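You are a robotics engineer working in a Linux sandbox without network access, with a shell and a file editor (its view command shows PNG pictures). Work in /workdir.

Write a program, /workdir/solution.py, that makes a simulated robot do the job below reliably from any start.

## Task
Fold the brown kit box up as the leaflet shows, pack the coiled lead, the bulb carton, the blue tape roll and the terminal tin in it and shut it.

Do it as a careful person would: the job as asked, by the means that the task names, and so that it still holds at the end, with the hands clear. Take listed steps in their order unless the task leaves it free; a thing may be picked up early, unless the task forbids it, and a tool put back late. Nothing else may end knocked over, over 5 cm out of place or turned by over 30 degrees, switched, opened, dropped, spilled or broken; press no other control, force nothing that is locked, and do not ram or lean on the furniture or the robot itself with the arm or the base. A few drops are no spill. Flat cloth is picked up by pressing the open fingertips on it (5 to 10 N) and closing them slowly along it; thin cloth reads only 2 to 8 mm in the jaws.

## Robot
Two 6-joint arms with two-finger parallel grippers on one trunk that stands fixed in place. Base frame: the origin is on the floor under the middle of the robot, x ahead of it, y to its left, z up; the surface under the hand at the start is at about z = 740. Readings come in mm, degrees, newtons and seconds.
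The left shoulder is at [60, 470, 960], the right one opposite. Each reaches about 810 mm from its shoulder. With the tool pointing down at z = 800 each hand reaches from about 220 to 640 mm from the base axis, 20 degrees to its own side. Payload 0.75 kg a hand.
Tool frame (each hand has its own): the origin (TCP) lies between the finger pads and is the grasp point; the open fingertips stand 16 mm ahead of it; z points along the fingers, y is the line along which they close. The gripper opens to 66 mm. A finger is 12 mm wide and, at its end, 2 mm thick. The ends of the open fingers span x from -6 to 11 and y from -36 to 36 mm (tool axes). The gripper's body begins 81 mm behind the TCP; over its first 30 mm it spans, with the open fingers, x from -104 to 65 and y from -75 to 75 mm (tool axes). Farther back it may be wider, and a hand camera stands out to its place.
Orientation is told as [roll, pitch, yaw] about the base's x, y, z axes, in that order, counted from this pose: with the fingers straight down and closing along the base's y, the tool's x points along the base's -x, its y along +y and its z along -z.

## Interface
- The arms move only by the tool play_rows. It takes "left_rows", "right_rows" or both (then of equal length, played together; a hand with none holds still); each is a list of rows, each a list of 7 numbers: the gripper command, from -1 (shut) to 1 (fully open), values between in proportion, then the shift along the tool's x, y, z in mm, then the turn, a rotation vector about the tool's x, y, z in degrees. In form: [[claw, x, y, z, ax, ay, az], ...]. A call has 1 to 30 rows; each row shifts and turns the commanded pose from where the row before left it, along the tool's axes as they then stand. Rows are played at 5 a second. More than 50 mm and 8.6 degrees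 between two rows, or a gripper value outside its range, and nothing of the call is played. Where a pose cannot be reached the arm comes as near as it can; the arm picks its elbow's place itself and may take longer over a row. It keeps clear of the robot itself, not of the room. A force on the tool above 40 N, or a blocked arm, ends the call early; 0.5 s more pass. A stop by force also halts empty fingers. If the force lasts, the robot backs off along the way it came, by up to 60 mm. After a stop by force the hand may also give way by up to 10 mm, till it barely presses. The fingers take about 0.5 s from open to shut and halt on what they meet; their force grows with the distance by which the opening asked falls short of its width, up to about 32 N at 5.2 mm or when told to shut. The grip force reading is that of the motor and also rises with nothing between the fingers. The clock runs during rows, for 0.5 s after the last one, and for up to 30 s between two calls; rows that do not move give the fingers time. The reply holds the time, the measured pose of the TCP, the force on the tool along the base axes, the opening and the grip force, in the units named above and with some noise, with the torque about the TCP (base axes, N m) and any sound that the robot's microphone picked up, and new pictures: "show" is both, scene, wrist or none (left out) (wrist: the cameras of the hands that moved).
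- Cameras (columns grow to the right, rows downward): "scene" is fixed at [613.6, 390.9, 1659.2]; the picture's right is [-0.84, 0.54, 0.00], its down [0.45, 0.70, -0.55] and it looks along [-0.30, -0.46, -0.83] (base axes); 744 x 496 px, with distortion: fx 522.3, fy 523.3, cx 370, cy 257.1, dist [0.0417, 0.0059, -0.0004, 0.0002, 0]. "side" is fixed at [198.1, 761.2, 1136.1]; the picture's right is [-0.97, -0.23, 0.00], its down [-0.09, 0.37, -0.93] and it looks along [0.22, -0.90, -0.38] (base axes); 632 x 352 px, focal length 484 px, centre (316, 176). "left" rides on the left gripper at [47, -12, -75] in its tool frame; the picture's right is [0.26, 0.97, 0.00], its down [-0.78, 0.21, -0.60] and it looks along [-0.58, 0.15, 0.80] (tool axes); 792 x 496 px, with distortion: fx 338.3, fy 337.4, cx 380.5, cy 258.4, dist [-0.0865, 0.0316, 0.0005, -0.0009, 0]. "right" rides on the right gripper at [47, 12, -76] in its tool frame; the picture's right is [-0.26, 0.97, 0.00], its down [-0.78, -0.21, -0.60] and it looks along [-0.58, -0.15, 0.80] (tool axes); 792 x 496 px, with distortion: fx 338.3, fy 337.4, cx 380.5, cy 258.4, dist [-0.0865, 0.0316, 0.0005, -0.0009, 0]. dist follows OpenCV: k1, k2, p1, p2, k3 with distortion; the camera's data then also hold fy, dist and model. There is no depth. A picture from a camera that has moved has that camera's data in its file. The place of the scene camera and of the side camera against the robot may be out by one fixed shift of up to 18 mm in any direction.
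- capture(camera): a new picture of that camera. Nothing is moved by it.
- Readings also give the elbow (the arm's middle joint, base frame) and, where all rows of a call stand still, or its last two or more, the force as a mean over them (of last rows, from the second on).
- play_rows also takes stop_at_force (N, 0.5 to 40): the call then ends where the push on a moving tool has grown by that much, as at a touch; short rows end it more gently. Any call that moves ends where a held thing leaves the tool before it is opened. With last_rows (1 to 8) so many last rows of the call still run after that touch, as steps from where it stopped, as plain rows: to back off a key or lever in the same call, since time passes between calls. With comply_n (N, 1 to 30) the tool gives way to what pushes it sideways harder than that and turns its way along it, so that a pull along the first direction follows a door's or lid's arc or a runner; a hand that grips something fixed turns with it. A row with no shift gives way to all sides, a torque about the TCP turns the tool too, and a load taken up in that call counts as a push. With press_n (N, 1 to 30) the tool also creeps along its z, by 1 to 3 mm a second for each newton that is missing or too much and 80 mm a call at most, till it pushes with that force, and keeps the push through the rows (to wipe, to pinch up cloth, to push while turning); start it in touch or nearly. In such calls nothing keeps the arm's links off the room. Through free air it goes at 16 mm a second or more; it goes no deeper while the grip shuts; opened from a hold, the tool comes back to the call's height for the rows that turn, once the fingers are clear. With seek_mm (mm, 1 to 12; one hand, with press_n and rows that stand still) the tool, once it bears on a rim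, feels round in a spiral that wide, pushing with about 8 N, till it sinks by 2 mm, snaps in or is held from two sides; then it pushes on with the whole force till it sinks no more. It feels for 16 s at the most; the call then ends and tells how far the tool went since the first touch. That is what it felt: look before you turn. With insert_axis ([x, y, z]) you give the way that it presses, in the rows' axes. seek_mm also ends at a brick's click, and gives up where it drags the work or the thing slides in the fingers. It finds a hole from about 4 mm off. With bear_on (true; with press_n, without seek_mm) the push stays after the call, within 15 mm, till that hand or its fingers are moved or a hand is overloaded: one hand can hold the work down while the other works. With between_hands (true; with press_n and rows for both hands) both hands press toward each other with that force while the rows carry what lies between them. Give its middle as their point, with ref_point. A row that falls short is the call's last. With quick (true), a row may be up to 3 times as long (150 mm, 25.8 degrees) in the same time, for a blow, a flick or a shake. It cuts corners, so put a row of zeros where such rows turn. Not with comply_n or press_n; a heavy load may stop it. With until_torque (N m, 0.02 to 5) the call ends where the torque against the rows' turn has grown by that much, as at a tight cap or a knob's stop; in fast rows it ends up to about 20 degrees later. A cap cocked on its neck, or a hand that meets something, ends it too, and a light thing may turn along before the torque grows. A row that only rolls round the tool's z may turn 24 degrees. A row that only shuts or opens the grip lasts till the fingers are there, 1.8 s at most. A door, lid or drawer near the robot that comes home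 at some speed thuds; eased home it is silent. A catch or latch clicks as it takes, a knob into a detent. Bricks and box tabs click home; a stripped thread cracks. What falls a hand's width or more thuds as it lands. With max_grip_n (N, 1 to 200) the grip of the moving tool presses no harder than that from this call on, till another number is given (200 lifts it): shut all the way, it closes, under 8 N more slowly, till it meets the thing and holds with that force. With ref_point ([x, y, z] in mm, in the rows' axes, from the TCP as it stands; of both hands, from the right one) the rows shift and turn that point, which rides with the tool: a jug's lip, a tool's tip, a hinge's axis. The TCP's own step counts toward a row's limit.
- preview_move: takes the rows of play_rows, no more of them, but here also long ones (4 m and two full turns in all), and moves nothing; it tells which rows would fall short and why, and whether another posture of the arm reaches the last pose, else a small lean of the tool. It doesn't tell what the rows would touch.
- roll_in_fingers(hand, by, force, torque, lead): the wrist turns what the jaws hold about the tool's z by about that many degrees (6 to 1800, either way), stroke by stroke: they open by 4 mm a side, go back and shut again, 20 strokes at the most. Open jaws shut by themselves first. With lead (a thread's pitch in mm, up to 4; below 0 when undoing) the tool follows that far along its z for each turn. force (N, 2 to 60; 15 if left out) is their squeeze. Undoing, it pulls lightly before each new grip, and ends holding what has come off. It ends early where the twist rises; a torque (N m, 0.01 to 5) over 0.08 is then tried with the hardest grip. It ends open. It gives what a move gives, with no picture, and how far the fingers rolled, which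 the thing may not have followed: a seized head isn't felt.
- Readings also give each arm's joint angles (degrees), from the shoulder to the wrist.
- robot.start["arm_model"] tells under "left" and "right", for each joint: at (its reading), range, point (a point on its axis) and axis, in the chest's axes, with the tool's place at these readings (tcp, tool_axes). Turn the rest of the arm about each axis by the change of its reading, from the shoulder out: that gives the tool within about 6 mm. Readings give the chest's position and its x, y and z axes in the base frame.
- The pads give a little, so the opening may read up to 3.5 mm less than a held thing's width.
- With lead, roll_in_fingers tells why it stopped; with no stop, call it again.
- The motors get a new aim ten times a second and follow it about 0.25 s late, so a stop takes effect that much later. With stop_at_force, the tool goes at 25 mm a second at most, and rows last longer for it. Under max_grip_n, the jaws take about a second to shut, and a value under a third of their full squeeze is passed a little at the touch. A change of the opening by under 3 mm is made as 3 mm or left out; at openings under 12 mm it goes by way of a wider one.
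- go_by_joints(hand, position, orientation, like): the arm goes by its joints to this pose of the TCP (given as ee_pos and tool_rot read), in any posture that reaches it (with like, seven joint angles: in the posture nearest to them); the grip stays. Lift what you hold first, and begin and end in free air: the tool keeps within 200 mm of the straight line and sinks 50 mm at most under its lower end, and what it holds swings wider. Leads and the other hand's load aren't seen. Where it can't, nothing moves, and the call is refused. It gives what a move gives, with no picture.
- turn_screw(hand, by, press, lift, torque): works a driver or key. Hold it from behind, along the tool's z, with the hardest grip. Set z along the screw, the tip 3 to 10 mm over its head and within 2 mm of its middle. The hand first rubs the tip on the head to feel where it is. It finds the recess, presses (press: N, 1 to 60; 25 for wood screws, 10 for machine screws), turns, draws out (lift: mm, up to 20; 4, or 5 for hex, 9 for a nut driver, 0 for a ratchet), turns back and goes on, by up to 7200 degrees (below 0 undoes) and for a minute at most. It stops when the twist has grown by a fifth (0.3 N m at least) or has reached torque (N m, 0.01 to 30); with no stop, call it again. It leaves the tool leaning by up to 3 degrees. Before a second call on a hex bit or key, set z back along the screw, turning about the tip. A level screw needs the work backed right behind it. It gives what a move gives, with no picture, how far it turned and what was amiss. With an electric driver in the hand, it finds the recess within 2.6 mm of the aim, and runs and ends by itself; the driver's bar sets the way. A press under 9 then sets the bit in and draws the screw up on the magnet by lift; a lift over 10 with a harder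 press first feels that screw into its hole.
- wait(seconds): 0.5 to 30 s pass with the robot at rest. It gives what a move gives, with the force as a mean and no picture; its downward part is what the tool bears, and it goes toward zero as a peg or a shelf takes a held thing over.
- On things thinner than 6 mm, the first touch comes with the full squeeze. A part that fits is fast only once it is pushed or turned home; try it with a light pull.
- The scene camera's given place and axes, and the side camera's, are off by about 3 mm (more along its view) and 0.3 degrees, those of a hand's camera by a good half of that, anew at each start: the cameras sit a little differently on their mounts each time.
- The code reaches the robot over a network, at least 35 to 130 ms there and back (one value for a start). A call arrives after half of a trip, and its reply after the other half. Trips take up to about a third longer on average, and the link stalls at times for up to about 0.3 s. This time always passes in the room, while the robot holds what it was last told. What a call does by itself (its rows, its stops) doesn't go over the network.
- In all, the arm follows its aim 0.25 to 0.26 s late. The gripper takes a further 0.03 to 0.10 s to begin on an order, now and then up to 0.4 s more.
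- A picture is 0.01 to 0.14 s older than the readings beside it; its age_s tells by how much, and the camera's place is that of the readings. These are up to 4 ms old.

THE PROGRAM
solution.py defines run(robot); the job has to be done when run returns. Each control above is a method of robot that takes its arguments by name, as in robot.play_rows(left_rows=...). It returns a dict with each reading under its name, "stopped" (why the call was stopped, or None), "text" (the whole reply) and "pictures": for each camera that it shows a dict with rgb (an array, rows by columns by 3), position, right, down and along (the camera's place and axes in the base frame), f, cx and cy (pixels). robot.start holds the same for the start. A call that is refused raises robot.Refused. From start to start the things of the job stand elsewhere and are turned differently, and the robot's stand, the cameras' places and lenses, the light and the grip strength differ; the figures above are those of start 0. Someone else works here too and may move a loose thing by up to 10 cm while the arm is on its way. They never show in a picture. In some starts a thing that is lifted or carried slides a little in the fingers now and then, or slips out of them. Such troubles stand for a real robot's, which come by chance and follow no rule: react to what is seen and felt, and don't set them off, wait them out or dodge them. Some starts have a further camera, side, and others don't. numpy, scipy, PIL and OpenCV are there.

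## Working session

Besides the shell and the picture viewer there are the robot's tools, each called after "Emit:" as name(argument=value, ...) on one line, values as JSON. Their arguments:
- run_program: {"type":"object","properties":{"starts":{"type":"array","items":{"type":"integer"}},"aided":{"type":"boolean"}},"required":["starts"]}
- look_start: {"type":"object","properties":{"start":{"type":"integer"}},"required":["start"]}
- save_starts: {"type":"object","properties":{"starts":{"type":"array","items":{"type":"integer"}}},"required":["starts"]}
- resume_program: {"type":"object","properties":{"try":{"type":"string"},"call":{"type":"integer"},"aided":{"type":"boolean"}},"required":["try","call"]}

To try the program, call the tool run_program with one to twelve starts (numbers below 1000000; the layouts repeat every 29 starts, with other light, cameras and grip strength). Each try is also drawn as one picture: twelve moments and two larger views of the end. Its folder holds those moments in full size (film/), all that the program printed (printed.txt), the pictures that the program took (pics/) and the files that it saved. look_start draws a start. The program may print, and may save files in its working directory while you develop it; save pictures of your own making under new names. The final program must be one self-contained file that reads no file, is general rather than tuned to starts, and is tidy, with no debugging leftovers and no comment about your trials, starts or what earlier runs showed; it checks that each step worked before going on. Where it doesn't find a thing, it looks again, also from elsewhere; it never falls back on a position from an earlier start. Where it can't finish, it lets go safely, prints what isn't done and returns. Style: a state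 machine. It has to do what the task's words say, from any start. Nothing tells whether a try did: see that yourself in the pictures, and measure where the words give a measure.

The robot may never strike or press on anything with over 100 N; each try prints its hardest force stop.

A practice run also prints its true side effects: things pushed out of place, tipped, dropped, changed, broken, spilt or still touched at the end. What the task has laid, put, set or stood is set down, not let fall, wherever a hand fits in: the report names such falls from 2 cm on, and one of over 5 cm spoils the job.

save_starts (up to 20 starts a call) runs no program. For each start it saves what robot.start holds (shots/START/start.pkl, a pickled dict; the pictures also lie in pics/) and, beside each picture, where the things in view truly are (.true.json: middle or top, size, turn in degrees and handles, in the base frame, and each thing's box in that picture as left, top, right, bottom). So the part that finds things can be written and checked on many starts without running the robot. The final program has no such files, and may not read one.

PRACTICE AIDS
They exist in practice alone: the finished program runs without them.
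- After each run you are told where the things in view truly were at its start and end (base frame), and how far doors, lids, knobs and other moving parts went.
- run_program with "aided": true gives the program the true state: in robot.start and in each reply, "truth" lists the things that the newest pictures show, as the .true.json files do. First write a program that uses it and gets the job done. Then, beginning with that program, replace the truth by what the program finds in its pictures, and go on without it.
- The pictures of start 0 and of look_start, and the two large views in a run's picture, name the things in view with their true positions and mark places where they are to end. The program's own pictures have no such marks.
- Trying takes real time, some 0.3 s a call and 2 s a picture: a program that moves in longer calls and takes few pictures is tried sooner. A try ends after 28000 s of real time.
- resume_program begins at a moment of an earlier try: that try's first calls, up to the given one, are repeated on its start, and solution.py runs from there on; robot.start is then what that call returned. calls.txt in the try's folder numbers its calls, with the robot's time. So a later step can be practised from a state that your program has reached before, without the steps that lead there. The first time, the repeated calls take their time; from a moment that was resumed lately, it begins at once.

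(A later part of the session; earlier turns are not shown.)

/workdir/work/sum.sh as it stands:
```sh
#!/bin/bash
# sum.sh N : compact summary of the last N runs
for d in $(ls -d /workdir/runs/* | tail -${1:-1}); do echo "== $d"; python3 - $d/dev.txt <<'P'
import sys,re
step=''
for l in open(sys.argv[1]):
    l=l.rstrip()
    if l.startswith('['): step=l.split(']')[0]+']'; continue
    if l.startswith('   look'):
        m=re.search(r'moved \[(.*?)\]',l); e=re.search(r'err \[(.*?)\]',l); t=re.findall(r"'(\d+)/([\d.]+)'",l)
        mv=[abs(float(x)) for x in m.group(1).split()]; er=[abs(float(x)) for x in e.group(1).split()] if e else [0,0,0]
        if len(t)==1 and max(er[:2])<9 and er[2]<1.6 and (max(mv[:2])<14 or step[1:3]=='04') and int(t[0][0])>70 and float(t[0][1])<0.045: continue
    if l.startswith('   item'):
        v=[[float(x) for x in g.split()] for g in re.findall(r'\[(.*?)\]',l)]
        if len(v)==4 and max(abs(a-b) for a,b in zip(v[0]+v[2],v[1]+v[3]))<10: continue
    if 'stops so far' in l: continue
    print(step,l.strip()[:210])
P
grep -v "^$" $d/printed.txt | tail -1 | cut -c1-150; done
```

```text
truly, parts that move: brown kit box back wall turns from 90 (shut) to 0 (open) degrees: -0 at the start, -0.6 to 20.3 on the way, 0 at the end; brown kit box right back ear turns from 90 (shut) to 0 (open) degrees: 0 at the start, -32.7 to 140.4 on the way, 54.1 at the end; brown kit box right side turns from 90 (shut) to 0 (open) degrees: -0 at the start, -6.9 to 149.3 on the way, 89 at the end; brown kit box left back ear turns from 90 (shut) to 0 (open) degrees: 0 at the start, -60.7 to 150 on the way, 84.4 at the end; brown kit box lid turns from 90 (shut) to 0 (open) degrees: 0 at the start, -1.2 to 45.4 on the way, 10.5 at the end; brown kit box left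 side turns from 90 (shut) to 0 (open) degrees: -0 at the start, -0 to 156.6 on the way, 89.8 at the end; brown kit box right lid wing turns from 90 (shut) to 0 (open) degrees: 0 at the start, 0 to 154.9 on the way, 92.1 at the end; brown kit box front wall turns from 90 (shut) to 0 (open) degrees: -0 at the start, -0.1 to 90.5 on the way, 89.5 at the end
shut the box: the lid doesn't stay shut
shut the box: the lid doesn't stay shut
shut the box: the lid doesn't stay shut
shut the box: the box isn't to be seen
shut the box: the box isn't to be seen
Not done: shut the box

start 69: the program ran to its end; ended at 1210 s after 630 calls; force stops 0; side effects: none; picture: runs/053_start69/film.png
truly, at the start (base frame, mm): brown kit box middle [391.0, 40.0, 741.0], turned -174.0 degrees; coiled lead middle [418.0, 363.0, 750.0], turned -22.0 degrees; brown kit box inside top [391.0, 39.0, 742.0], turned -174.0 degrees; bulb carton middle [340.0, 286.0, 754.0], turned -111.0 degrees; blue tape roll middle [592.0, 234.0, 749.0], turned 169.0 degrees; terminal tin middle [502.0, -399.0, 750.0], turned -176.0 degrees; brown kit box right back ear middle [290.0, -82.0, 741.0], turned to 0.0 degrees (shut 90.0, open 0.0); brown kit box inner wall middle [374.0, 209.0, 741.0], turned to -0.0 degrees (shut 90.0, open 0.0); brown kit box back wall middle [402.0, -71.0, 741.0], turned to -0.0 degrees (shut 90.0, open 0.0); brown kit box wall top middle [376.0, 181.0, 741.0], turned to -0.0 degrees (shut 90.0, open 0.0); brown kit box left front ear middle [491.0, 163.0, 741.0], turned to -0.0 degrees (shut 90.0, open 0.0); brown kit box front wall middle [379.0, 152.0, 741.0], turned to -0.0 degrees (shut 90.0, open 0.0); brown kit box right lid wing middle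 [311.0, -192.0, 741.0], turned to 0.0 degrees (shut 90.0, open 0.0); brown kit box lid middle [413.0, -178.0, 741.0], turned to 0.0 degrees (shut 90.0, open 0.0); brown kit box right side middle [279.0, 29.0, 741.0], turned to -0.0 degrees (shut 90.0, open 0.0); brown kit box left back ear middle [514.0, -59.0, 741.0], turned to 0.0 degrees (shut 90.0, open 0.0)
truly, at the end (base frame, mm): brown kit box middle [380.0, -4.0, 741.0], turned 179.0 degrees; coiled lead middle [414.0, 25.0, 753.0], turned -93.0 degrees; brown kit box inside top [380.0, -6.0, 742.0], turned 179.0 degrees; bulb carton middle [341.0, 27.0, 756.0], turned -91.0 degrees; blue tape roll middle [408.0, -36.0, 752.0], turned -123.0 degrees; terminal tin middle [348.0, -44.0, 753.0], turned 84.0 degrees; brown kit box wall top middle [382.0, 79.0, 794.0], turned to 77.3 degrees (shut 90.0, open 0.0); brown kit box front wall middle [382.0, 81.0, 768.0], turned to 89.6 degrees (shut 90.0, open 0.0); brown kit box right front ear middle [324.0, 80.0, 768.0], turned to 89.6 degrees (shut 90.0, open 0.0); brown kit box inner wall middle [382.0, 75.0, 769.0], turned to 102.0 degrees (shut 90.0, open 0.0); brown kit box lid flap middle [382.0, 71.0, 771.0], turned to 86.8 degrees (shut 90.0, open 0.0); brown kit box left front ear middle [439.0, 77.0, 768.0], turned to 89.6 degrees (shut 90.0, open 0.0); brown kit box lid middle [380.0, -11.0, 793.0], turned to 92.7 degrees (shut 90.0, open 0.0); brown kit box back wall middle [378.0, -91.0, 768.0], turned to 87.7 degrees (shut 90.0, open 0.0); brown kit box right lid wing middle [298.0, -6.0, 773.0], turned to 90.0 degrees (shut 90.0, open 0.0); brown kit box left back ear middle [436.0, -89.0, 768.0], turned to 89.5 degrees (shut 90.0, open 0.0)
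truly, parts that move: brown kit box right back ear turns from 90 (shut) to 0 (open) degrees: 0 at the start, -35.2 to 141.5 on the way, 89.6 at the end; brown kit box inner wall turns from 90 (shut) to 0 (open) degrees: -0 at the start, -3.8 to 107.1 on the way, 102 at the end; brown kit box back wall turns from 90 (shut) to 0 (open) degrees: -0 at the start, -0.8 to 90.5 on the way, 87.7 at the end; brown kit box wall top turns from 90 (shut) to 0 (open) degrees: -0 at the start, -0.2 to 98.1 on the way, 77.3 at the end; brown kit box left front ear turns from 90 (shut) to 0 (open) degrees: -0 at the start, -62 to 140 on the way, 89.6 at the end; brown kit box front wall turns from 90 (shut) to 0 (open) degrees: -0 at the start, -2.3 to 90.5 on the way, 89.6 at the end; brown kit box right lid wing turns from 90 (shut) to 0 (open) degrees: 0 at the start, 0 to 151.6 on the way, 90 at the end; brown kit box lid turns from 90 (shut) to 0 (open) degrees: 0 at the start, -0.5 to 92.7 on the way, 92.7 at the end

start 70: the program ran to its end; ended at 1768 s after 1046 calls; force stops 0; side effects: none; picture: runs/053_start70/film.png
truly, at the start (base frame, mm): brown kit box middle [450.0, -6.0, 741.0], turned 175.0 degrees; coiled lead middle [327.0, 243.0, 750.0], turned 127.0 degrees; brown kit box inside top [450.0, -7.0, 742.0], turned 175.0 degrees; bulb carton middle [474.0, 239.0, 754.0], turned -19.0 degrees; blue tape roll middle [606.0, 195.0, 749.0], turned 130.0 degrees; terminal tin middle [328.0, -427.0, 750.0], turned -106.0 degrees; brown kit box right back ear middle [328.0, -107.0, 741.0], turned to 0.0 degrees (shut 90.0, open 0.0); brown kit box right lid wing middle [329.0, -220.0, 741.0], turned to 0.0 degrees (shut 90.0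, open 0.0); brown kit box back wall middle [440.0, -117.0, 741.0], turned to -0.0 degrees (shut 90.0, open 0.0); brown kit box lid middle [431.0, -225.0, 741.0], turned to 0.0 degrees (shut 90.0, open 0.0); brown kit box right side middle [338.0, 4.0, 741.0], turned to -0.0 degrees (shut 90.0, open 0.0); brown kit box inner wall middle [464.0, 163.0, 741.0], turned to -0.0 degrees (shut 90.0, open 0.0); brown kit box wall top middle [462.0, 135.0, 741.0], turned to -0.0 degrees (shut 90.0, open 0.0); brown kit box right front ear middle [347.0, 115.0, 741.0], turned to -0.0 degrees (shut 90.0, open 0.0); brown kit box front wall middle [459.0, 106.0, 741.0], turned to -0.0 degrees (shut 90.0, open 0.0); brown kit box lid flap middle [423.0, -327.0, 741.0], turned to 0.0 degrees (shut 90.0, open 0.0)
truly, at the end (base frame, mm): brown kit box middle [375.0, 109.0, 741.0], turned -178.0 degrees; coiled lead middle [407.0, 135.0, 753.0], turned 78.0 degrees; brown kit box inside top [375.0, 108.0, 742.0], turned -178.0 degrees; bulb carton middle [336.0, 137.0, 756.0], turned -89.0 degrees; blue tape roll middle [408.0, 77.0, 752.0], turned -109.0 degrees; terminal tin middle [382.0, 6.0, 754.0], turned -133.0 degrees; brown kit box wall top middle [372.0, 192.0, 794.0], turned to 86.4 degrees (shut 90.0, open 0.0); brown kit box right lid wing middle [300.0, -115.0, 769.0], turned to 92.3 degrees (shut 90.0, open 0.0); brown kit box front wall middle [372.0, 195.0, 768.0], turned to 89.5 degrees (shut 90.0, open 0.0); brown kit box right front ear middle [315.0, 190.0, 768.0], turned to 89.6 degrees (shut 90.0, open 0.0); brown kit box inner wall middle [372.0, 189.0, 768.0], turned to 92.8 degrees (shut 90.0, open 0.0); brown kit box lid flap middle [384.0, -199.0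, 773.0], turned to 65.2 degrees (shut 90.0, open 0.0); brown kit box lid middle [382.0, -110.0, 748.0], turned to 0.1 degrees (shut 90.0, open 0.0); brown kit box left front ear middle [430.0, 194.0, 768.0], turned to 89.6 degrees (shut 90.0, open 0.0); brown kit box left lid wing middle [463.0, -110.0, 769.0], turned to 92.3 degrees (shut 90.0, open 0.0); brown kit box right back ear middle [316.0, 10.0, 768.0], turned to 59.3 degrees (shut 90.0, open 0.0)
truly, parts that move: brown kit box right back ear turns from 90 (shut) to 0 (open) degrees: 0 at the start, -35.4 to 143.8 on the way, 59.3 at the end; brown kit box right lid wing turns from 90 (shut) to 0 (open) degrees: 0 at the start, 0 to 155.2 on the way, 92.3 at the end; brown kit box back wall turns from 90 (shut) to 0 (open) degrees: -0 at the start, -0.5 to 47.8 on the way, 2.8 at the end; brown kit box lid turns from 90 (shut) to 0 (open) degrees: 0 at the start, -0.7 to 8.7 on the way, 0.1 at the end; brown kit box right side turns from 90 (shut) to 0 (open) degrees: -0 at the start, -11.1 to 149.9 on the way, 89.1 at the end; brown kit box inner wall turns from 90 (shut) to 0 (open) degrees: -0 at the start, -3.8 to 108.1 on the way, 92.8 at the end; brown kit box wall top turns from 90 (shut) to 0 (open) degrees: -0 at the start, -0.1 to 98.6 on the way, 86.4 at the end; brown kit box right front ear turns from 90 (shut) to 0 (open) degrees: -0 at the start, -35.5 to 139.9 on the way, 89.6 at the end
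shut the box: the lid doesn't stay shut
shut the box: the lid doesn't stay shut
shut the box: the lid doesn't stay shut
shut the box: the lid doesn't stay shut
shut the box: the lid doesn't stay shut
Not done: shut the box

start 71: the program ran to its end; ended at 1168 s after 623 calls; force stops 0; side effects: none; picture: runs/053_start71/film.png
truly, at the start (base frame, mm): brown kit box middle [369.0, -23.0, 741.0], turned 164.0 degrees; coiled lead middle [321.0, 221.0, 750.0], turned -133.0 degrees; brown kit box inside top [368.0, -24.0, 742.0], turned 164.0 degrees; bulb carton middle [486.0, 324.0, 754.0], turned -127.0 degrees; blue tape roll middle [628.0, 218.0, 749.0], turned 144.0 degrees; terminal tin middle [506.0, -420.0, 750.0], turned -24.0 degrees; brown kit box right front ear middle [291.0, 116.0, 741.0], turned to -0.0 degrees (shut 90.0, open 0.0); brown kit box wall top middle [408.0, 113.0, 741.0], turned to -0.0 degrees (shut 90.0, open 0.0); brown kit box inner wall middle [415.0, 140.0, 741.0], turned to -0.0 degrees (shut 90.0, open 0.0); brown kit box front wall middle [399.0, 85.0, 741.0], turned to -0.0 degrees (shut 90.0, open 0.0); brown kit box back wall middle [338.0, -130.0, 741.0], turned to -0.0 degrees (shut 90.0, open 0.0); brown kit box right side middle [260.0, 8.0, 741.0], turned to -0.0 degrees (shut 90.0, open 0.0); brown kit box lid middle [308.0, -234.0, 741.0], turned to -0.0 degrees (shut 90.0, open 0.0); brown kit box right back ear middle [230.0, -99.0, 741.0], turned to 0.0 degrees (shut 90.0, open 0.0); brown kit box left back ear middle [446.0, -161.0, 741.0], turned to 0.0 degrees (shut 90.0, open 0.0); brown kit box right lid wing middle [208.0, -209.0, 741.0], turned to 0.0 degrees (shut 90.0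, open 0.0)
truly, at the end (base frame, mm): brown kit box middle [386.0, 2.0, 741.0], turned -180.0 degrees; coiled lead middle [416.0, 32.0, 753.0], turned -177.0 degrees; brown kit box inside top [386.0, 1.0, 742.0], turned -180.0 degrees; bulb carton middle [346.0, 29.0, 756.0], turned 90.0 degrees; blue tape roll middle [417.0, -36.0, 752.0], turned 77.0 degrees; terminal tin middle [354.0, -35.0, 753.0], turned -120.0 degrees; brown kit box wall top middle [385.0, 85.0, 794.0], turned to 84.3 degrees (shut 90.0, open 0.0); brown kit box lid flap middle [385.0, 79.0, 772.0], turned to 87.4 degrees (shut 90.0, open 0.0); brown kit box front wall middle [385.0, 88.0, 768.0], turned to 89.5 degrees (shut 90.0, open 0.0); brown kit box right front ear middle [328.0, 85.0, 768.0], turned to 89.6 degrees (shut 90.0, open 0.0); brown kit box inner wall middle [385.0, 82.0, 768.0], turned to 96.1 degrees (shut 90.0, open 0.0); brown kit box left front ear middle [443.0, 85.0, 768.0], turned to 89.6 degrees (shut 90.0, open 0.0); brown kit box lid middle [386.0, -4.0, 794.0], turned to 91.3 degrees (shut 90.0, open 0.0); brown kit box back wall middle [387.0, -84.0, 768.0], turned to 88.5 degrees (shut 90.0, open 0.0); brown kit box right back ear middle [329.0, -81.0, 768.0], turned to 89.5 degrees (shut 90.0, open 0.0); brown kit box right lid wing middle [303.0, -1.0, 773.0], turned to 88.2 degrees (shut 90.0, open 0.0)
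truly, parts that move: brown kit box right front ear turns from 90 (shut) to 0 (open) degrees: -0 at the start, -33.5 to 139.6 on the way, 89.6 at the end; brown kit box wall top turns from 90 (shut) to 0 (open) degrees: -0 at the start, -0.2 to 99.7 on the way, 84.3 at the end; brown kit box inner wall turns from 90 (shut) to 0 (open) degrees: -0 at the start, -3.6 to 107.9 on the way, 96.1 at the end; brown kit box front wall turns from 90 (shut) to 0 (open) degrees: -0 at the start, -1.6 to 90.5 on the way, 89.5 at the end; brown kit box back wall turns from 90 (shut) to 0 (open) degrees: -0 at the start, -1 to 90.5 on the way, 88.5 at the end; brown kit box right side turns from 90 (shut) to 0 (open) degrees: -0 at the start, -9.3 to 149.4 on the way, 89.2 at the end; brown kit box lid turns from 90 (shut) to 0 (open) degrees: -0 at the start, -1.1 to 91.3 on the way, 91.3 at the end; brown kit box right back ear turns from 90 (shut) to 0 (open) degrees: 0 at the start, -33.4 to 139.7 on the way, 89.5 at the end

start 72: the program ran to its end; ended at 486 s after 275 calls; force stops 0; side effects: kit box on the floor; kit box left dust is still touched; picture: runs/053_start72/film.png
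truly, at the start (base frame, mm): brown kit box middle [448.0, -132.0, 741.0], turned 159.0 degrees; coiled lead middle [426.0, 118.0, 750.0], turned 132.0 degrees; brown kit box inside top [448.0, -133.0, 742.0], turned 159.0 degrees; bulb carton middle [449.0, 233.0, 754.0], turned -30.0 degrees; blue tape roll middle [529.0, 129.0, 749.0], turned -43.0 degrees; terminal tin middle [507.0, -480.0, 750.0], turned -83.0 degrees; brown kit box back wall middle [408.0, -236.0, 741.0], turned to -0.0 degrees (shut 90.0, open 0.0); brown kit box right back ear middle [303.0, -195.0, 741.0], turned to 0.0 degrees (shut 90.0, open 0.0); brown kit box right side middle [343.0, -91.0, 741.0], turned to -0.0 degrees (shut 90.0, open 0.0); brown kit box lid middle [369.0, -336.0, 741.0], turned to -0.0 degrees (shut 90.0, open 0.0); brown kit box right lid wing middle [272.0, -302.0, 741.0], turned to 0.0 degrees (shut 90.0, open 0.0); brown kit box left back ear middle [513.0, -276.0, 741.0], turned to 0.0 degrees (shut 90.0, open 0.0); brown kit box left side middle [553.0, -172.0, 741.0], turned to -0.0 degrees (shut 90.0, open 0.0); brown kit box right front ear middle [384.0, 13.0, 741.0], turned to -0.0 degrees (shut 90.0, open 0.0); brown kit box left lid wing middle [463.0, -377.0, 741.0], turned to 0.0 degrees (shut 90.0, open 0.0); brown kit box front wall middle [489.0, -27.0, 741.0], turned to -0.0 degrees (shut 90.0, open 0.0)
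truly, at the end (base frame, mm): brown kit box middle [147.0, 337.0, 58.0], turned 7.0 degrees; coiled lead middle [416.0, 402.0, 750.0], turned 166.0 degrees; bulb carton middle [475.0, 332.0, 754.0], turned -17.0 degrees; blue tape roll middle [593.0, 309.0, 749.0], turned -23.0 degrees; terminal tin middle [507.0, -480.0, 750.0], turned -83.0 degrees
truly, parts that move: brown kit box back wall turns from 90 (shut) to 0 (open) degrees: -0 at the start, -0.8 to 4.2 on the way, 4 at the end; brown kit box right back ear turns from 90 (shut) to 0 (open) degrees: 0 at the start, 0 to 0 on the way, 0 at the end; brown kit box right side turns from 90 (shut) to 0 (open) degrees: -0 at the start, -22.4 to -0 on the way, -9.1 at the end; brown kit box lid turns from 90 (shut) to 0 (open) degrees: -0 at the start, -0 to 4 on the way, 3.8 at the end; brown kit box right lid wing turns from 90 (shut) to 0 (open) degrees: 0 at the start, 0 to 0.2 on the way, 0.2 at the end; brown kit box left back ear turns from 90 (shut) to 0 (open) degrees: 0 at the start, 0 to 0.5 on the way, 0.4 at the end; brown kit box left side turns from 90 (shut) to 0 (open) degrees: -0 at the start, -0 to 0.4 on the way, 0.2 at the end; brown kit box right front ear turns from 90 (shut) to 0 (open) degrees: -0 at the start, -0 to 1.4 on the way, 0.8 at the end
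get hold of the blank: a pinch missed the card
get hold of the blank: a pinch missed the card
get hold of the blank: a pinch missed the card
get hold of the blank: the box isn't to be seen
get hold of the blank: the box isn't to be seen
Not done: get hold of the blank; raise the far side; raise the near side; stand the sides up; fold the front ears in; fold the back ears in; roll the front wall in; latch the front wall; raise the far wing; raise the near wing; raise the flap; stand the wings up; pack the coiled lead; pack the bulb carton; pack the blue tape roll; pack the terminal tin; lift the lid; shut the box
```

```bash
cd /workdir; bash work/sum.sh 12 | grep -v "TEXT" | cut -c1-190 | awk '/^==/{n=0} {n++; if(n<=9) print}'
```

```text
== /workdir/runs/053_start59
[01 @4 9s] cal 6 [ 3.   1.7 -0. ] [-1.   0.1 -0.5  3.5  1.6 -1.2] [ 0.4  0.2 -0.  -1.   0.2  0.8]
[02 @27 75s] edge [240.5   0.    0.1] lead [ -7.6 -10.9] carton [-3.1 -1.6] roll [-2.3 -1.4] tin [-2.4 -1.4] 1328
[03 @35 97s] item coiled lead [472.4 285.1] true [480. 296.] -> [469.4 379.5] true [473. 382.]
[05 @140 245s] TROUBLE 152 a pinch missed the card ['crease_front', 'catch', 'pinch']
[05 @140 245s] look 160: moved [-14.2  19.5 -11.2] err [ 1.5  1.6 -0.4] ['176/0.005'] | Sn=-6 top=4
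[05_1 @160 282s] TROUBLE 188 a pinch missed the card ['crease_front', 'catch', 'pinch']
[05_1 @160 282s] look 196: moved [-25.7  12.9  -8.2] err [1.6 1.5 0.3] ['191/0.006'] | Sn=-6 top=4
[12 @397 783s] TROUBLE 429 the tabs haven't clicked home ['latch']
== /workdir/runs/053_start61
[01 @4 9s] cal 6 [-1.3 -3.6  0.2] [ 0.4  0.2  0.  -1.9 -0.7 -0.6] [ 0.4 -0.   0.1 -0.7 -1.  -0.9]
[02 @26 76s] edge [246.    0.    0.2] lead [0.4 6. ] carton [4.6 3.1] roll [2.1 1.9] tin [3.  4.4] 1070
[22 @553 1123s] look 578: moved [-18.8  57.6   2.3] err [-17.4 158.6   0.7] ['184/0.009'] | Sf=90 Sn=89 EfF=90? EnF=90? EfB=89 EnB=86 front=90? top=78 inner=101? back=44 lid=70 flap=53 Wf=94
[22 @553 1123s] look 633: moved [ -26.5 -240.8   -5.8] err [ 0.2 -3.9 -0.1] lid~14 ['83/0.298', '138/0.196', '531/0.025'] | Sf=90 Sn=89 EfF=90 EnF=90 EfB=88 EnB=81 front=90 top=78 inner=101 
[22 @553 1123s] TROUBLE 633 the lid doesn't stay shut ['shut']
[22_1 @639 1255s] look 692: moved [-24.7  61.6   1.4] err [-17.4 161.8   0.7] ['180/0.006'] | Sf=90 Sn=89 EfF=90? EnF=90? EfB=89 EnB=86 front=90? top=78 inner=101? back=43 lid=70 flap=46 Wf=
[22_1 @639 1255s] look 749: moved [ -13.  -230.5   -3.6] err [-2.3 -2.3  0.1] lid~26 ['87/0.180', '521/0.025'] | Sf=90 Sn=89 EfF=90 EnF=90 EfB=88 EnB=81 front=90 top=78 inner=100 back=16 lid
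[22_1 @639 1255s] TROUBLE 749 the lid doesn't stay shut ['shut']
== /workdir/runs/053_start62
[01 @4 10s] cal 6 [-2.4 -0.5 -0.4] [ 0.5 -0.  -0.2 -1.6 -0.3 -0.6] [-1.1  0.1 -0.3  3.1 -0.6  1.4]
[02 @26 71s] edge [245.9   0.    0.1] lead [1.9 0.4] carton [3.3 1.7] roll [2.3 1. ] tin [1.8 2.1] 1211
[22 @555 1077s] look 579: moved [-20.3  54.2  -0.3] err [-14.8 154.8  -0.5] ['180/0.009'] | Sf=90 Sn=89 EfF=90? EnF=90? EfB=86 EnB=86 front=90? top=77 inner=102? back=44 lid=70 flap=52 Wf=93
[22 @555 1077s] look 634: moved [ -25.1 -246.6   -1.6] err [-0.1 -3.6 -0.1] lid~21 ['169/0.264', '214/0.235', '606/0.030'] | Sf=90 Sn=89 EfF=90 EnF=90 EfB=85 EnB=82 front=90 top=77 inner=102
[22 @555 1077s] TROUBLE 634 the lid doesn't stay shut ['shut']
[22_1 @640 1202s] look 688: moved [-4.1 54.1 -0.5] err [  3.4 155.6   0.2] ['106/0.007'] | Sf=89 Sn=89 EfF=90? EnF=90? EfB=86 EnB=86 front=90? top=78 inner=102? back=44 lid=70 flap=46 Wf=92 
[22_1 @640 1202s] STOPPED 691 stopped in row 1 (left hand): the force on the tool passed its limit at 40 N (the readings are from after the stop); the commanded pose is now the measured one
[22_1 @640 1202s] TROUBLE 691 stopped in row 1 (left hand): the force on the tool passed its limit at 40 N (the readings are from after the stop); the commanded pose is now the measured one 
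== /workdir/runs/053_start67
[01 @4 9s] cal 6 [-4.3  0.8 -0.7] [-0.4  0.5 -0.2  2.1 -2.3 -3.8] [-0.6  0.2 -0.   0.9 -0.5 -0.9]
[02 @26 71s] edge [248.4   0.   -0.3] lead [ 6.2 -2.1] carton [ 8.8 -1.4] roll [ 8.6 -1.8] tin [ 2.1 -1. ] 1079
[19 @469 955s] TROUBLE 485 a hand can't get to [408. -37. 748.] ['<lambda>', 'pack', '_carry', 'carry_item', 'move']
[19 @469 955s] TROUBLE in recover 487 a hand can't get to [408. -37. 748.]
[19_2 @495 1000s] TROUBLE 504 the blue tape roll has been moved ['<lambda>', 'pack', '_carry']
[22 @590 1153s] look 614: moved [-0.1 52.4  2.1] err [  5.8 158.8  -0.5] ['179/0.007'] | Sf=90 Sn=89 EfF=90? EnF=90? EfB=87 EnB=86 front=90? top=78 inner=101? back=43 lid=70 flap=54 Wf=92 Wn
[22 @590 1153s] STOPPED 618 stopped in row 1 (left hand): the force on the tool passed its limit at 40 N (the readings are from after the stop) (hand on the other arm); the commanded pose is
[22 @590 1153s] TROUBLE 618 stopped in row 1 (left hand): the force on the tool passed its limit at 40 N (the readings are from after the stop) (hand on the other arm); the commanded pose is
== /workdir/runs/053_start68
[01 @4 9s] cal 6 [ 3.7 -1.9 -0.6] [ 0.7  0.3  0.2 -2.2  0.3 -0.3] [-0.9  0.1 -0.3  2.5  1.6 -1.6]
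[02 @26 73s] edge [241.    0.   -0.1] lead [-3.8 -4.4] carton [-1.6  2. ] roll [-2.1  0.7] tin [-4.3  1.9] 1098
[22 @544 1070s] look 570: moved [ 11.7 -79.9   4.9] err [ 4.8 -1.5  0.5] ['137/0.044'] | Sf=90 Sn=89 EfF=90? EnF=90? EfB=84 EnB=42 front=90? top=80 inner=99 lid=19 flap=64? Wf=93 Wn=92
[22 @544 1070s] TROUBLE 617 the lid doesn't stay shut ['shut']
[22_1 @623 1181s] look 680: moved [ -7.1 -43.4   3.5] err [ 4.6 -1.3 -0.2] ['117/0.094', '191/0.033'] | Sf=90 Sn=89 EfF=90 EnF=90 EfB=84 EnB=44 front=90 top=86 inner=93 lid=10? flap=64? Wf=9
[22_1 @623 1181s] TROUBLE 731 the lid doesn't stay shut ['shut']
[22_2 @737 1337s] look 797: moved [  2.6 -78.6   0.9] err [ 6.5 13.8 -0.2] ['110/0.056'] | Sf=90 Sn=89 EfF=90? EnF=90? EfB=84 EnB=62 front=90? top=86 inner=93 lid=15 flap=68? Wf=93 Wn=92
[22_2 @737 1337s] look 845: moved [ -3.  -14.5  -0.4] err [ 3.5 -0.7 -0.6] lid~0 ['420/0.049'] | Sf=90 Sn=89 EfF=90 EnF=90 EfB=84 EnB=62 front=90 top=86 inner=93 lid=15 flap=68 Wf=93 Wn=92
== /workdir/runs/053_start69
[01 @4 9s] cal 6 [-0.8 -4.8  0.4] [-0.8  0.4  0.   1.1  1.  -2.2] [-0.4 -0.1 -0.6  3.5 -0.9 -1.3]
[02 @27 74s] edge [245.1   0.    0.6] lead [-5.  -2.9] carton [-0.8  4.2] roll [-1.6  6.9] tin [4.7 5.7] 1216
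[22 @553 1097s] END 630 1210s Sf=90 Sn=89 EfF=90 EnF=90 EfB=90 EnB=90 front=90 top=77 inner=102 back=88 lid=93 flap=87 Wf=94 Wn=90 lead [-33.5 -29.6] carton [ 39.5 -30.3] roll [-28.6  31.5] 
== /workdir/runs/053_start70
[01 @4 9s] cal 6 [-3.3  2.3 -0.2] [ 0.8  0.1 -0.4 -0.6 -1.9 -2.8] [-0.7 -0.1  0.   1.  -0.  -1.4]
[02 @27 75s] edge [247.5   0.   -0.4] lead [ 5.6 -3.4] carton [ 6.9 -3.7] roll [ 5.6 -5.1] tin [ 1.4 -2.1] 1335
[22 @526 1041s] look 550: moved [ 13.  -99.5   3.4] err [-4.5  5.8  0.7] ['108/0.023'] | Sf=89 Sn=89 EfF=90? EnF=90? EfB=85 EnB=67 front=90? top=84 inner=95 back=6 flap=65? Wf=92 Wn=92
[22 @526 1041s] TROUBLE 597 the lid doesn't stay shut ['shut']
[22_1 @603 1151s] look 659: moved [  4.5 -92.5   0.7] err [-1.8  2.9 -1. ] ['78/0.088', '165/0.031'] | Sf=89 Sn=89 EfF=90? EnF=90? EfB=85 EnB=67 front=90? top=87 inner=92 flap=65? Wf=92 Wn=9
[22_1 @603 1151s] TROUBLE 707 the lid doesn't stay shut ['shut']
[22_2 @713 1306s] look 769: moved [   2.5 -103.2   -0. ] err [-2.   2.6 -0.4] ['159/0.036'] | Sf=89 Sn=89 EfF=90? EnF=90? EfB=85 EnB=61 front=90? top=87 inner=92 back=3 flap=65? Wf=92 Wn=92
[22_2 @713 1306s] TROUBLE 817 the lid doesn't stay shut ['shut']
== /workdir/runs/053_start71
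[01 @4 9s] cal 6 [ 3.2  0.1 -0.1] [-0.1  0.1  0.3  0.5 -0.  -0.4] [-0.1 -0.2  0.1  0.1  0.9 -4.1]
[02 @26 72s] edge [240.9   0.   -0. ] lead [-6.2 -8.3] carton [-1.4  0.2] roll [-3.6 -0.7] tin [-5.2  0.4] 1651
[22 @549 1065s] END 623 1168s Sf=90 Sn=89 EfF=90 EnF=90 EfB=90 EnB=90 front=90 top=84 inner=96 back=88 lid=91 flap=87 Wf=96 Wn=88 lead [-30. -30.] carton [ 40. -27.] roll [-31.  38.] tin [32
== /workdir/runs/053_start72
[01 @4 9s] cal 6 [ 5.4 -3.9 -0. ] [ 1.1 -0.3  1.1 -6.5  3.   5.2] [ 0.4 -0.3  0.4 -0.8  0.3 -0.4]
[02 @26 74s] edge [288.1   0.    0.3] lead [-11.3  -3.6] carton [-10.8   8.9] roll [-8.3  7.3] tin [-4.1  5.5] 787
[03 @34 96s] item bulb carton [438.2 241.9] true [449. 233.] -> [460.8 340.2] true [475. 332.]
[03 @34 96s] item blue tape roll [520.7 136.3] true [529. 129.] -> [581.9 318.3] true [593. 309.]
[03 @34 96s] item coiled lead [414.7 114.4] true [426. 118.] -> [399.1 408.7] true [416. 402.]
[05 @125 234s] TROUBLE 140 a pinch missed the card ['crease_front', 'catch', 'pinch']
[05 @125 234s] look 148: moved [ 29.7  25.3 -18.4] err [ 5.8 -4.3  0.8] ['192/0.010'] | Sn=-6
[05_1 @148 277s] TROUBLE 190 a pinch missed the card ['crease_front', 'catch', 'pinch']
== /workdir/runs/053_start76
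[01 @8 18s] cal 6 [-3.5  0.1 -0.9] [ 1.3  0.5 -0.6 -2.5 -1.8  1. ] [-1.1 -0.1  0.1  1.8  0.7  0.9]
[02 @30 81s] edge [245.7   0.   -0.5] lead [-2.6  0.9] carton [0.8 0.5] roll [-0.2 -1.6] tin [ 6.4 -1. ] 1049
[17 @431 903s] TROUBLE 475 the coiled lead has been moved ['<lambda>', 'pack', '_carry']
[22 @614 1187s] look 637: moved [ 2.4 53.5  2.2] err [ 11.5 157.9  -0.4] ['183/0.007'] | Sn=89 Sf=89 EnF=90? EfF=90? EnB=86 EfB=86 front=90? top=77 inner=102? back=44 lid=70 flap=52 Wn=93 Wf
[22 @614 1187s] look 699: moved [ 0.  0. -0.] err [ 41.4 177.3  -1.4] lid~92 ['182/0.268', '557/0.098', '549/0.097'] | Sn=88 Sf=89 EnF=90 EfF=90 EnB=82 EfB=84? front=90 top=77 inner=102 back
[22 @614 1187s] TROUBLE 699 the box isn't to be seen ['shut', '_look']
[22 @614 1187s] look 713: moved [ 0.  0. -0.] err [ 41.4 177.3  -1.4] lid~92 ['177/0.273', '582/0.098', '530/0.098'] | Sn=88 Sf=89 EnF=90 EfF=90 EnB=82 EfB=84 front=90 top=77 inner=102 back=
[22 @614 1187s] TROUBLE in recover 713 the box isn't to be seen
== /workdir/runs/053_start77
[01 @8 18s] cal 6 [-4.1 -4.1  0.7] [ 0.1  0.2  0.2 -2.2 -0.2  3.4] [ 0.5  0.4 -0.2 -0.2 -2.9  2.2]
[02 @30 80s] edge [248.9   0.    0.6] lead [4.9 5.9] carton [6.  7.3] roll [9.9 6.2] tin [-0.2  3.1] 1180
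[03 @38 101s] item blue tape roll [ 516.9 -357.8] true [ 507. -364.] -> [ 522.5 -441.7] true [ 512. -446.]
[03 @38 101s] item bulb carton [622.  -30.7] true [616. -38.] -> [ 605.2 -494.5] true [ 594. -501.]
[18 @466 936s] item bulb carton [ 605.2 -494.5] true [ 594. -501.] -> [342.8  28.5] true [338.  26.]
[19 @496 979s] item blue tape roll [ 522.5 -441.7] true [ 512. -446.] -> [411.9 -32.4] true [406. -36.]
[22 @563 1088s] look 587: moved [ 0.8 62.7  0.4] err [  2.5 158.9   1.4] ['163/0.007'] | Sn=89 Sf=89 EnF=90? EfF=90? EnB=86 EfB=87 front=90? top=79 inner=100? back=46 lid=68 flap=53 Wn=91 Wf
[22 @563 1088s] STOPPED 590 stopped in row 1 (right hand): the force on the tool passed its limit at 40 N (the readings are from after the stop); the commanded pose is now the measured one
== /workdir/runs/053_start83
[01 @4 8s] cal 6 [-3.   3.4 -0.4] [ 1.7  0.5 -0.7 -2.4 -3.1 -0.4] [-1.6  0.1 -0.1  3.3 -0.1  2.3]
[02 @27 73s] edge [248.9   0.   -0.7] lead [ 8.  -4.4] carton [ 5.3 -6.8] roll [10.2 -4.3] tin [ 1.1 -2.9] 1295
[03 @35 95s] item coiled lead [428.  304.6] true [420. 309.] -> [441.9 377.3] true [430. 381.]
[03 @35 95s] item blue tape roll [529.2 293.7] true [519. 298.] -> [527.  379.1] true [514. 383.]
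[03 @35 95s] item bulb carton [664.3 181.2] true [659. 188.] -> [599.7 428.7] true [587. 433.]
[17 @441 890s] item coiled lead [441.9 377.3] true [430. 381.] -> [409.1  27.8] true [404.  31.]
[18 @481 949s] item bulb carton [599.7 428.7] true [587. 433.] -> [341.1  28.3] true [335.  32.]
[19 @499 981s] TROUBLE 522 a hand can't get to [411. -35. 748.] ['<lambda>', 'pack', '_carry', 'carry_item', 'move']
```

```bash
cd /workdir; sed -n '/^\[21 /,/^\[22_1/p' runs/053_start62/trace.txt | cut -c1-200 | grep -v settle | head -90
```

```text
[21 @519 1024s] lift the lid
  520 lift_lid.look.views_from.go | F [  30.3 -154.5  199.9] m[ 0.1  0.5 -0.1] w65.9
  522 lift_lid.look.views_from.go | B [ 33.2 257.2 184.9] m[ 2.9 -0.3  0.8] w65.9
  523 lift_lid.look.views_from.go | B [ 32.4 303.8 200.3] m[ 2.7 -1.2  0.3] w65.9
   look 524: moved [-0.6 -0.1 -0.1] err [-1.6 -1.4 -0.2] flap~58 ['369/0.009'] | Sf=90 Sn=90 EfF=90 EnF=90 EfB=84 EnB=76 front=90 top=84 inner=95 flap=58 Wf=93 Wn=90
  525 lift_lid.hold_by_tin.hold.go | F [ 35.4   5.4 127. ] m[ 0.   1.3 -0.1] w0.0
      true [1.6 1.4 0.2] tilt 0 Sf=90 Sn=90 EfF=90 EnF=90 EfB=84 EnB=76 front=90 top=84 inner=95 flap=58? Wf=93? Wn=90?
  527 lift_lid.hold_by_tin.hold.go | F [35.7 43.7 36.9] m[-0.7  2.1 -0.6] w0.0
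      true [1.6 1.4 0.2] tilt 0 Sf=90 Sn=90 EfF=90 EnF=90 EfB=84 EnB=76 front=90 top=84 inner=95 flap=58? Wf=93? Wn=90?
  535 lift_lid.hold_by_tin.hold | F [36.8 42.6 25.8] m[0.5 1.1 3.3] w0.0
      true [1.6 1.4 0.2] tilt 0 Sf=90 Sn=90 EfF=90 EnF=90 EfB=84 EnB=76 front=90 top=84 inner=95 flap=58? Wf=93? Wn=90?
  537 lift_lid.hold_by_tin.hold.bear | F [36.1 43.4 25.6] m[-0.3  1.8  3.1] w0.0
      true [1.6 1.4 0.2] tilt 0 Sf=90 Sn=90 EfF=90 EnF=90 EfB=84 EnB=76 front=90 top=84 inner=95 flap=58? Wf=93? Wn=90?
  539 lift_lid.go | B [  2.8 324.9  54.3] m[ 2.8 -4.1  1.8] w28.1
      true [1.6 1.4 0.2] tilt 0 Sf=90 Sn=90 EfF=90? EnF=90 EfB=84 EnB=76 front=90 top=84 inner=95 flap=58 Wf=93? Wn=90?
  544 lift_lid | B [  0.3 310.4  16. ] m[ 0.3  0.5 -1.4] w28.1
      true [1.6 1.4 0.2] tilt 0 Sf=90? Sn=90 EfF=90? EnF=90 EfB=84 EnB=76 front=90 top=84 inner=95 flap=58 Wf=93? Wn=90?
  546 lift_lid.pinch.grip | B [ -0.2 309.1  16.3] m[-0.2 -0.8 -1.2] w1.3
      true [1.6 1.4 0.2] tilt 0 Sf=90? Sn=90 EfF=90? EnF=90 EfB=84 EnB=76 front=90 top=84 inner=95 flap=61 Wf=93? Wn=90?
  548 lift_lid | B [  5.7 198.  188.2] m[ 5.7 -7.2 -4.4] w1.5
      true [ 3.6  4.5 -0.8] tilt 0 Sf=90? Sn=88 EfF=90? EnF=90 EfB=84 EnB=82 front=90 top=76 inner=102 back=27 lid=37 flap=46 Wf=93? Wn=90?
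  550 lift_lid | B [  4.9 251.5 146.6] m[ 4.9 -6.2  0.4] w1.3
      true [ 3.6  4.5 -0.8] tilt 0 Sf=90? Sn=88 EfF=90? EnF=90 EfB=84 EnB=82 front=90 top=76 inner=102 back=14 lid=30 flap=51 Wf=93? Wn=90?
  552 lift_lid.let_go.grip | B [  2.9 253.5 146.9] m[ 2.9 -4.2  0.7] w65.9
      true [ 3.6  3.5 -0.8] tilt 0 Sf=90 Sn=88 EfF=90? EnF=90 EfB=84 EnB=82 front=90 top=76 inner=102 back=5 lid=30? flap=51 Wf=93? Wn=90?
  554 lift_lid.let_go | B [  2.5 251.5 191.6] m[ 2.5 -1.5  0.6] w65.9
      true [ 3.6  3.5 -0.8] tilt 0 Sf=90 Sn=88 EfF=90? EnF=90 EfB=84 EnB=82 front=90 top=76 inner=102 back=5 lid=30? flap=51 Wf=93? Wn=90?
[22 @555 1077s] shut the box
  556 shut.push_lid.go | B [ -0.8 315.   92.9] m[-0.8 -3.8  0.6] w0.0
      true [ 3.6  3.5 -0.8] tilt 0 Sf=90 Sn=88 EfF=90? EnF=90 EfB=84 EnB=82 front=90 top=76 inner=102 back=5 lid=30? flap=51 Wf=93? Wn=90?
  558 shut.push_lid.go | B [ -1.1 313.3  72.4] m[-1.1 -5.6  1.7] w0.0
      true [ 3.6  3.5 -0.8] tilt 0 Sf=90? Sn=88 EfF=90? EnF=90 EfB=84 EnB=82 front=90 top=76 inner=102 back=5 lid=18 flap=51 Wf=93? Wn=90?
  560 shut.push_lid | B [-24.8 105.2  67.4] m[-24.8  15.2  17.3] w0.0
      true [-0.3 -4.6  3.2] tilt 0 Sf=90? Sn=88 EfF=90? EnF=90 EfB=106 EnB=104 front=90? top=76 inner=102 back=38 lid=76 flap=51? Wf=93 Wn=91
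  563 shut.push_lid | B [ -0.8  55.8 158.9] m[-0.8 -1.2  3. ] w0.0
      true [-0.3 -6.6  4.2] tilt 0 Sf=90? Sn=89 EfF=90? EnF=90 EfB=87 EnB=86 front=90? top=76? inner=102 back=52 lid=63 flap=52 Wf=93 Wn=90
  565 shut.push_lid.let_up.bear | F [30.5 41.4 26. ] m[-5.9 -0.2  3.5] w0.0
      true [-0.3 -5.6  4.2] tilt 0 Sf=90? Sn=89 EfF=90? EnF=90 EfB=87 EnB=86 front=90? top=76? inner=102 back=52 lid=63 flap=52 Wf=93 Wn=90
  567 shut.push_lid.let_up.shift | F [36.9 43.9 43.8] m[0.6 2.3 1.3] w0.0
      true [-0.3 -5.6  4.2] tilt 0 Sf=90? Sn=89 EfF=90? EnF=90 EfB=87 EnB=86 front=90? top=76? inner=102 back=52 lid=63 flap=52 Wf=93 Wn=90
  569 shut.push_lid | F [  -0.6 -166.7  111.8] m[-0.6  3.3  1.8] w0.0
      true [-0.3 -5.6  4.2] tilt 0 Sf=90? Sn=89? EfF=90 EnF=90 EfB=87? EnB=86? front=90 top=77 inner=102 back=52 lid=63 flap=52 Wf=93 Wn=90
  571 shut.push_lid | B [ -0.1  -9.3 108.9] m[-0.1 -1.7  2.9] w0.0
      true [ -5.  -99.6   0.2] tilt 0 Sf=90? Sn=89? EfF=90? EnF=90 EfB=87? EnB=86 front=90 top=77 inner=102 back=44 lid=70 flap=52 Wf=93 Wn=90
  575 shut.push_lid | F [  -0.5 -206.9  131.7] m[-0.5  3.1  1.7] w0.0
      true [  -5.  -100.6    0.2] tilt 0 Sf=90? Sn=89? EfF=90? EnF=90? EfB=86 EnB=86 front=90 top=77 inner=102 back=43 lid=70 flap=52 Wf=93 Wn=90
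  577 shut.look.views_from.go | F [  30.2 -154.8  198.6] m[0.7 2.  1. ] w65.7
  578 shut.look.views_from.go | F [  29.9 -153.3  200.7] m[-0.6  1.7  0.7] w65.7
   look 579: moved [-20.3  54.2  -0.3] err [-14.8 154.8  -0.5] ['180/0.009'] | Sf=90 Sn=89 EfF=90? EnF=90? EfB=86 EnB=86 front=90? top=77 inner=102? back=44 lid=70 flap=52 Wf=93 Wn=90
  580 shut.go | F [ -3.6 -59.1 132.8] m[-3.6  1.8  3.5] w49.2
      true [ -24.9 -246.    -1.5] tilt 0 Sf=90 Sn=89 EfF=90? EnF=90? EfB=85 EnB=82 front=90? top=77 inner=102? back=21 lid=33 flap=33 Wf=93 Wn=90
  588 shut.stroke | F [  2.9 -57.9 119.2] m[2.9 1.4 0.8] w39.3
      true [ -25.  -245.    -2.5] tilt 0 Sf=90 Sn=89 EfF=90? EnF=90? EfB=85 EnB=82 front=90? top=77 inner=102? back=20 lid=34 flap=45 Wf=93 Wn=90
  590 shut | B [ 22.2  48.9 175.2] m[2.1 0.3 0.3] w0.0
      true [ -25.  -243.    -1.5] tilt 0 Sf=90 Sn=89 EfF=90? EnF=90? EfB=85 EnB=82 front=90? top=77 inner=102? back=19 lid=35 flap=45 Wf=93 Wn=90
  592 shut.back_up.go | B [ 1.7 99.2 46.2] m[ 1.7 -3.3  1.2] w0.0
      true [ -25.  -243.    -1.5] tilt 0 Sf=90 Sn=89 EfF=90? EnF=90? EfB=85 EnB=82 front=90? top=77 inner=102? back=19 lid=35 flap=45 Wf=93 Wn=90
  595 shut.back_up | B [-0.3 88.  45.2] m[-0.3  0.5  0.2] w0.0
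      true [ -25.  -243.    -1.5] tilt 0 Sf=90 Sn=89 EfF=90? EnF=90? EfB=85 EnB=82 front=90? top=77 inner=102? back=19 lid=35 flap=45 Wf=93 Wn=90
  597 shut.stroke | F [  2.3 -48.1 113.6] m[2.3 1.8 0. ] w25.3
      true [ -25.  -243.    -1.5] tilt 0 Sf=90 Sn=89 EfF=90? EnF=90? EfB=85 EnB=82 front=90? top=77 inner=102? back=19 lid=34 flap=45 Wf=93 Wn=90
  600 shut.stroke | F [ -0.7 -59.4  79.9] m[-0.7  1.6 -0.2] w25.3
      true [ -25.  -243.    -1.5] tilt 0 Sf=90 Sn=89 EfF=90? EnF=90? EfB=85 EnB=82 front=90? top=77 inner=102? back=18 lid=32 flap=45 Wf=93 Wn=90
  602 shut.stroke | F [  0.6 -64.8  73.2] m[ 0.6  1.  -0.6] w22.2
      true [ -25.  -243.    -1.5] tilt 0 Sf=90 Sn=89 EfF=90? EnF=90? EfB=85 EnB=82 front=90? top=77 inner=102? back=17 lid=31 flap=45 Wf=93 Wn=90
  604 shut.stroke | F [ -0.5 -81.1  51.9] m[-0.5  0.8 -1. ] w40.5
      true [ -25.  -243.    -1.5] tilt 0 Sf=90 Sn=89 EfF=90? EnF=90? EfB=85 EnB=82 front=90? top=77? inner=102 back=12 lid=27 flap=45 Wf=93 Wn=90
  607 shut.let_go.grip | B [-2.1 87.  44.4] m[-2.1 -0.5 -0.6] w0.0
      true [ -25.  -243.    -1.5] tilt 0 Sf=90 Sn=89 EfF=90? EnF=90? EfB=85 EnB=82 front=90? top=77? inner=102 back=12 lid=27 flap=45 Wf=93 Wn=90
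  609 shut.let_go | B [  1.7 121.8  74.2] m[ 1.7 -0.2  0.3] w0.0
      true [ -25.  -243.    -1.5] tilt 0 Sf=90 Sn=89 EfF=90? EnF=90? EfB=85 EnB=82 front=90? top=77? inner=102 back=12 lid=27 flap=45 Wf=93 Wn=90
  611 shut.shift | F [ -0.6 -79.8  79.4] m[-0.6  2.1  1.5] w40.5
      true [ -25.  -243.    -1.5] tilt 0 Sf=90 Sn=89 EfF=90? EnF=90? EfB=85 EnB=82 front=90? top=77 inner=102? back=12 lid=27 flap=45 Wf=93 Wn=90
  613 shut.press_wall.hold.go | F [  0.2 -81.6  63.2] m[0.2 0.9 0.2] w0.0
      true [ -25.  -243.    -1.5] tilt 0 Sf=90 Sn=89 EfF=90? EnF=90? EfB=85 EnB=82 front=90? top=77 inner=102? back=12 lid=27 flap=45 Wf=93 Wn=90
  615 shut.press_wall.hold | F [  0.4 -81.7  53.5] m[ 0.4  0.8 -1.5] w0.0
      true [ -25.  -243.    -1.5] tilt 0 Sf=90 Sn=89 EfF=90? EnF=90? EfB=85 EnB=82 front=90? top=77? inner=102 back=12 lid=27 flap=45 Wf=93 Wn=90
  617 shut.press_wall.hold.bear | F [  3.5 -87.7  37.7] m[  3.5  -5.2 -17.3] w0.0
      true [ -25.  -243.    -1.5] tilt 0 Sf=90 Sn=89 EfF=90? EnF=90? EfB=85 EnB=82 front=90? top=77? inner=102 back=12 lid=27 flap=45 Wf=93 Wn=90
  619 shut.press_wall.let_up.bear | F [  2.7 -85.8  40.5] m[  2.7  -3.3 -14.5] w0.0
      true [ -25.  -243.    -1.5] tilt 0 Sf=90 Sn=89 EfF=90? EnF=90? EfB=85 EnB=82 front=90? top=77? inner=102 back=12 lid=27 flap=45 Wf=93 Wn=90
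  621 shut.press_wall.let_up.shift | F [ -1.1 -80.4  75.7] m[-1.1  2.1  0.7] w0.0
      true [ -25.  -243.    -1.5] tilt 0 Sf=90 Sn=89 EfF=90? EnF=90? EfB=85 EnB=82 front=90? top=77 inner=102? back=12 lid=27 flap=45 Wf=93 Wn=90
  623 shut.look.views_from.go | F [  31.5 -153.3  201.9] m[0.1 1.6 1.9] w65.9
  625 shut.look.views_from.go | B [ 29.8 216.2 200.7] m[1.2 1.2 0.7] w65.9
  627 shut.look.views_from.go | F [  32.2 -234.5  282.2] m[0.1 0.5 2.2] w65.9
  629 shut.look.views_from.go | B [ 29.7 295.9 280.3] m[1.9 0.9 0.3] w65.9
  631 shut.look.views_from.go | F [  32.  -283.5  330.9] m[-0.6  1.5  0.9] w65.9
  633 shut.look.views_from.go | B [ 29.9 345.9 330.6] m[2.6 0.9 0.6] w65.9
   look 634: moved [ -25.1 -246.6   -1.6] err [-0.1 -3.6 -0.1] lid~21 ['169/0.264', '214/0.235', '606/0.030'] | Sf=90 Sn=89 EfF=90 EnF=90 EfB=85 EnB=82 front=90 top=77 inner=102 back=12 lid=27 flap=45
```

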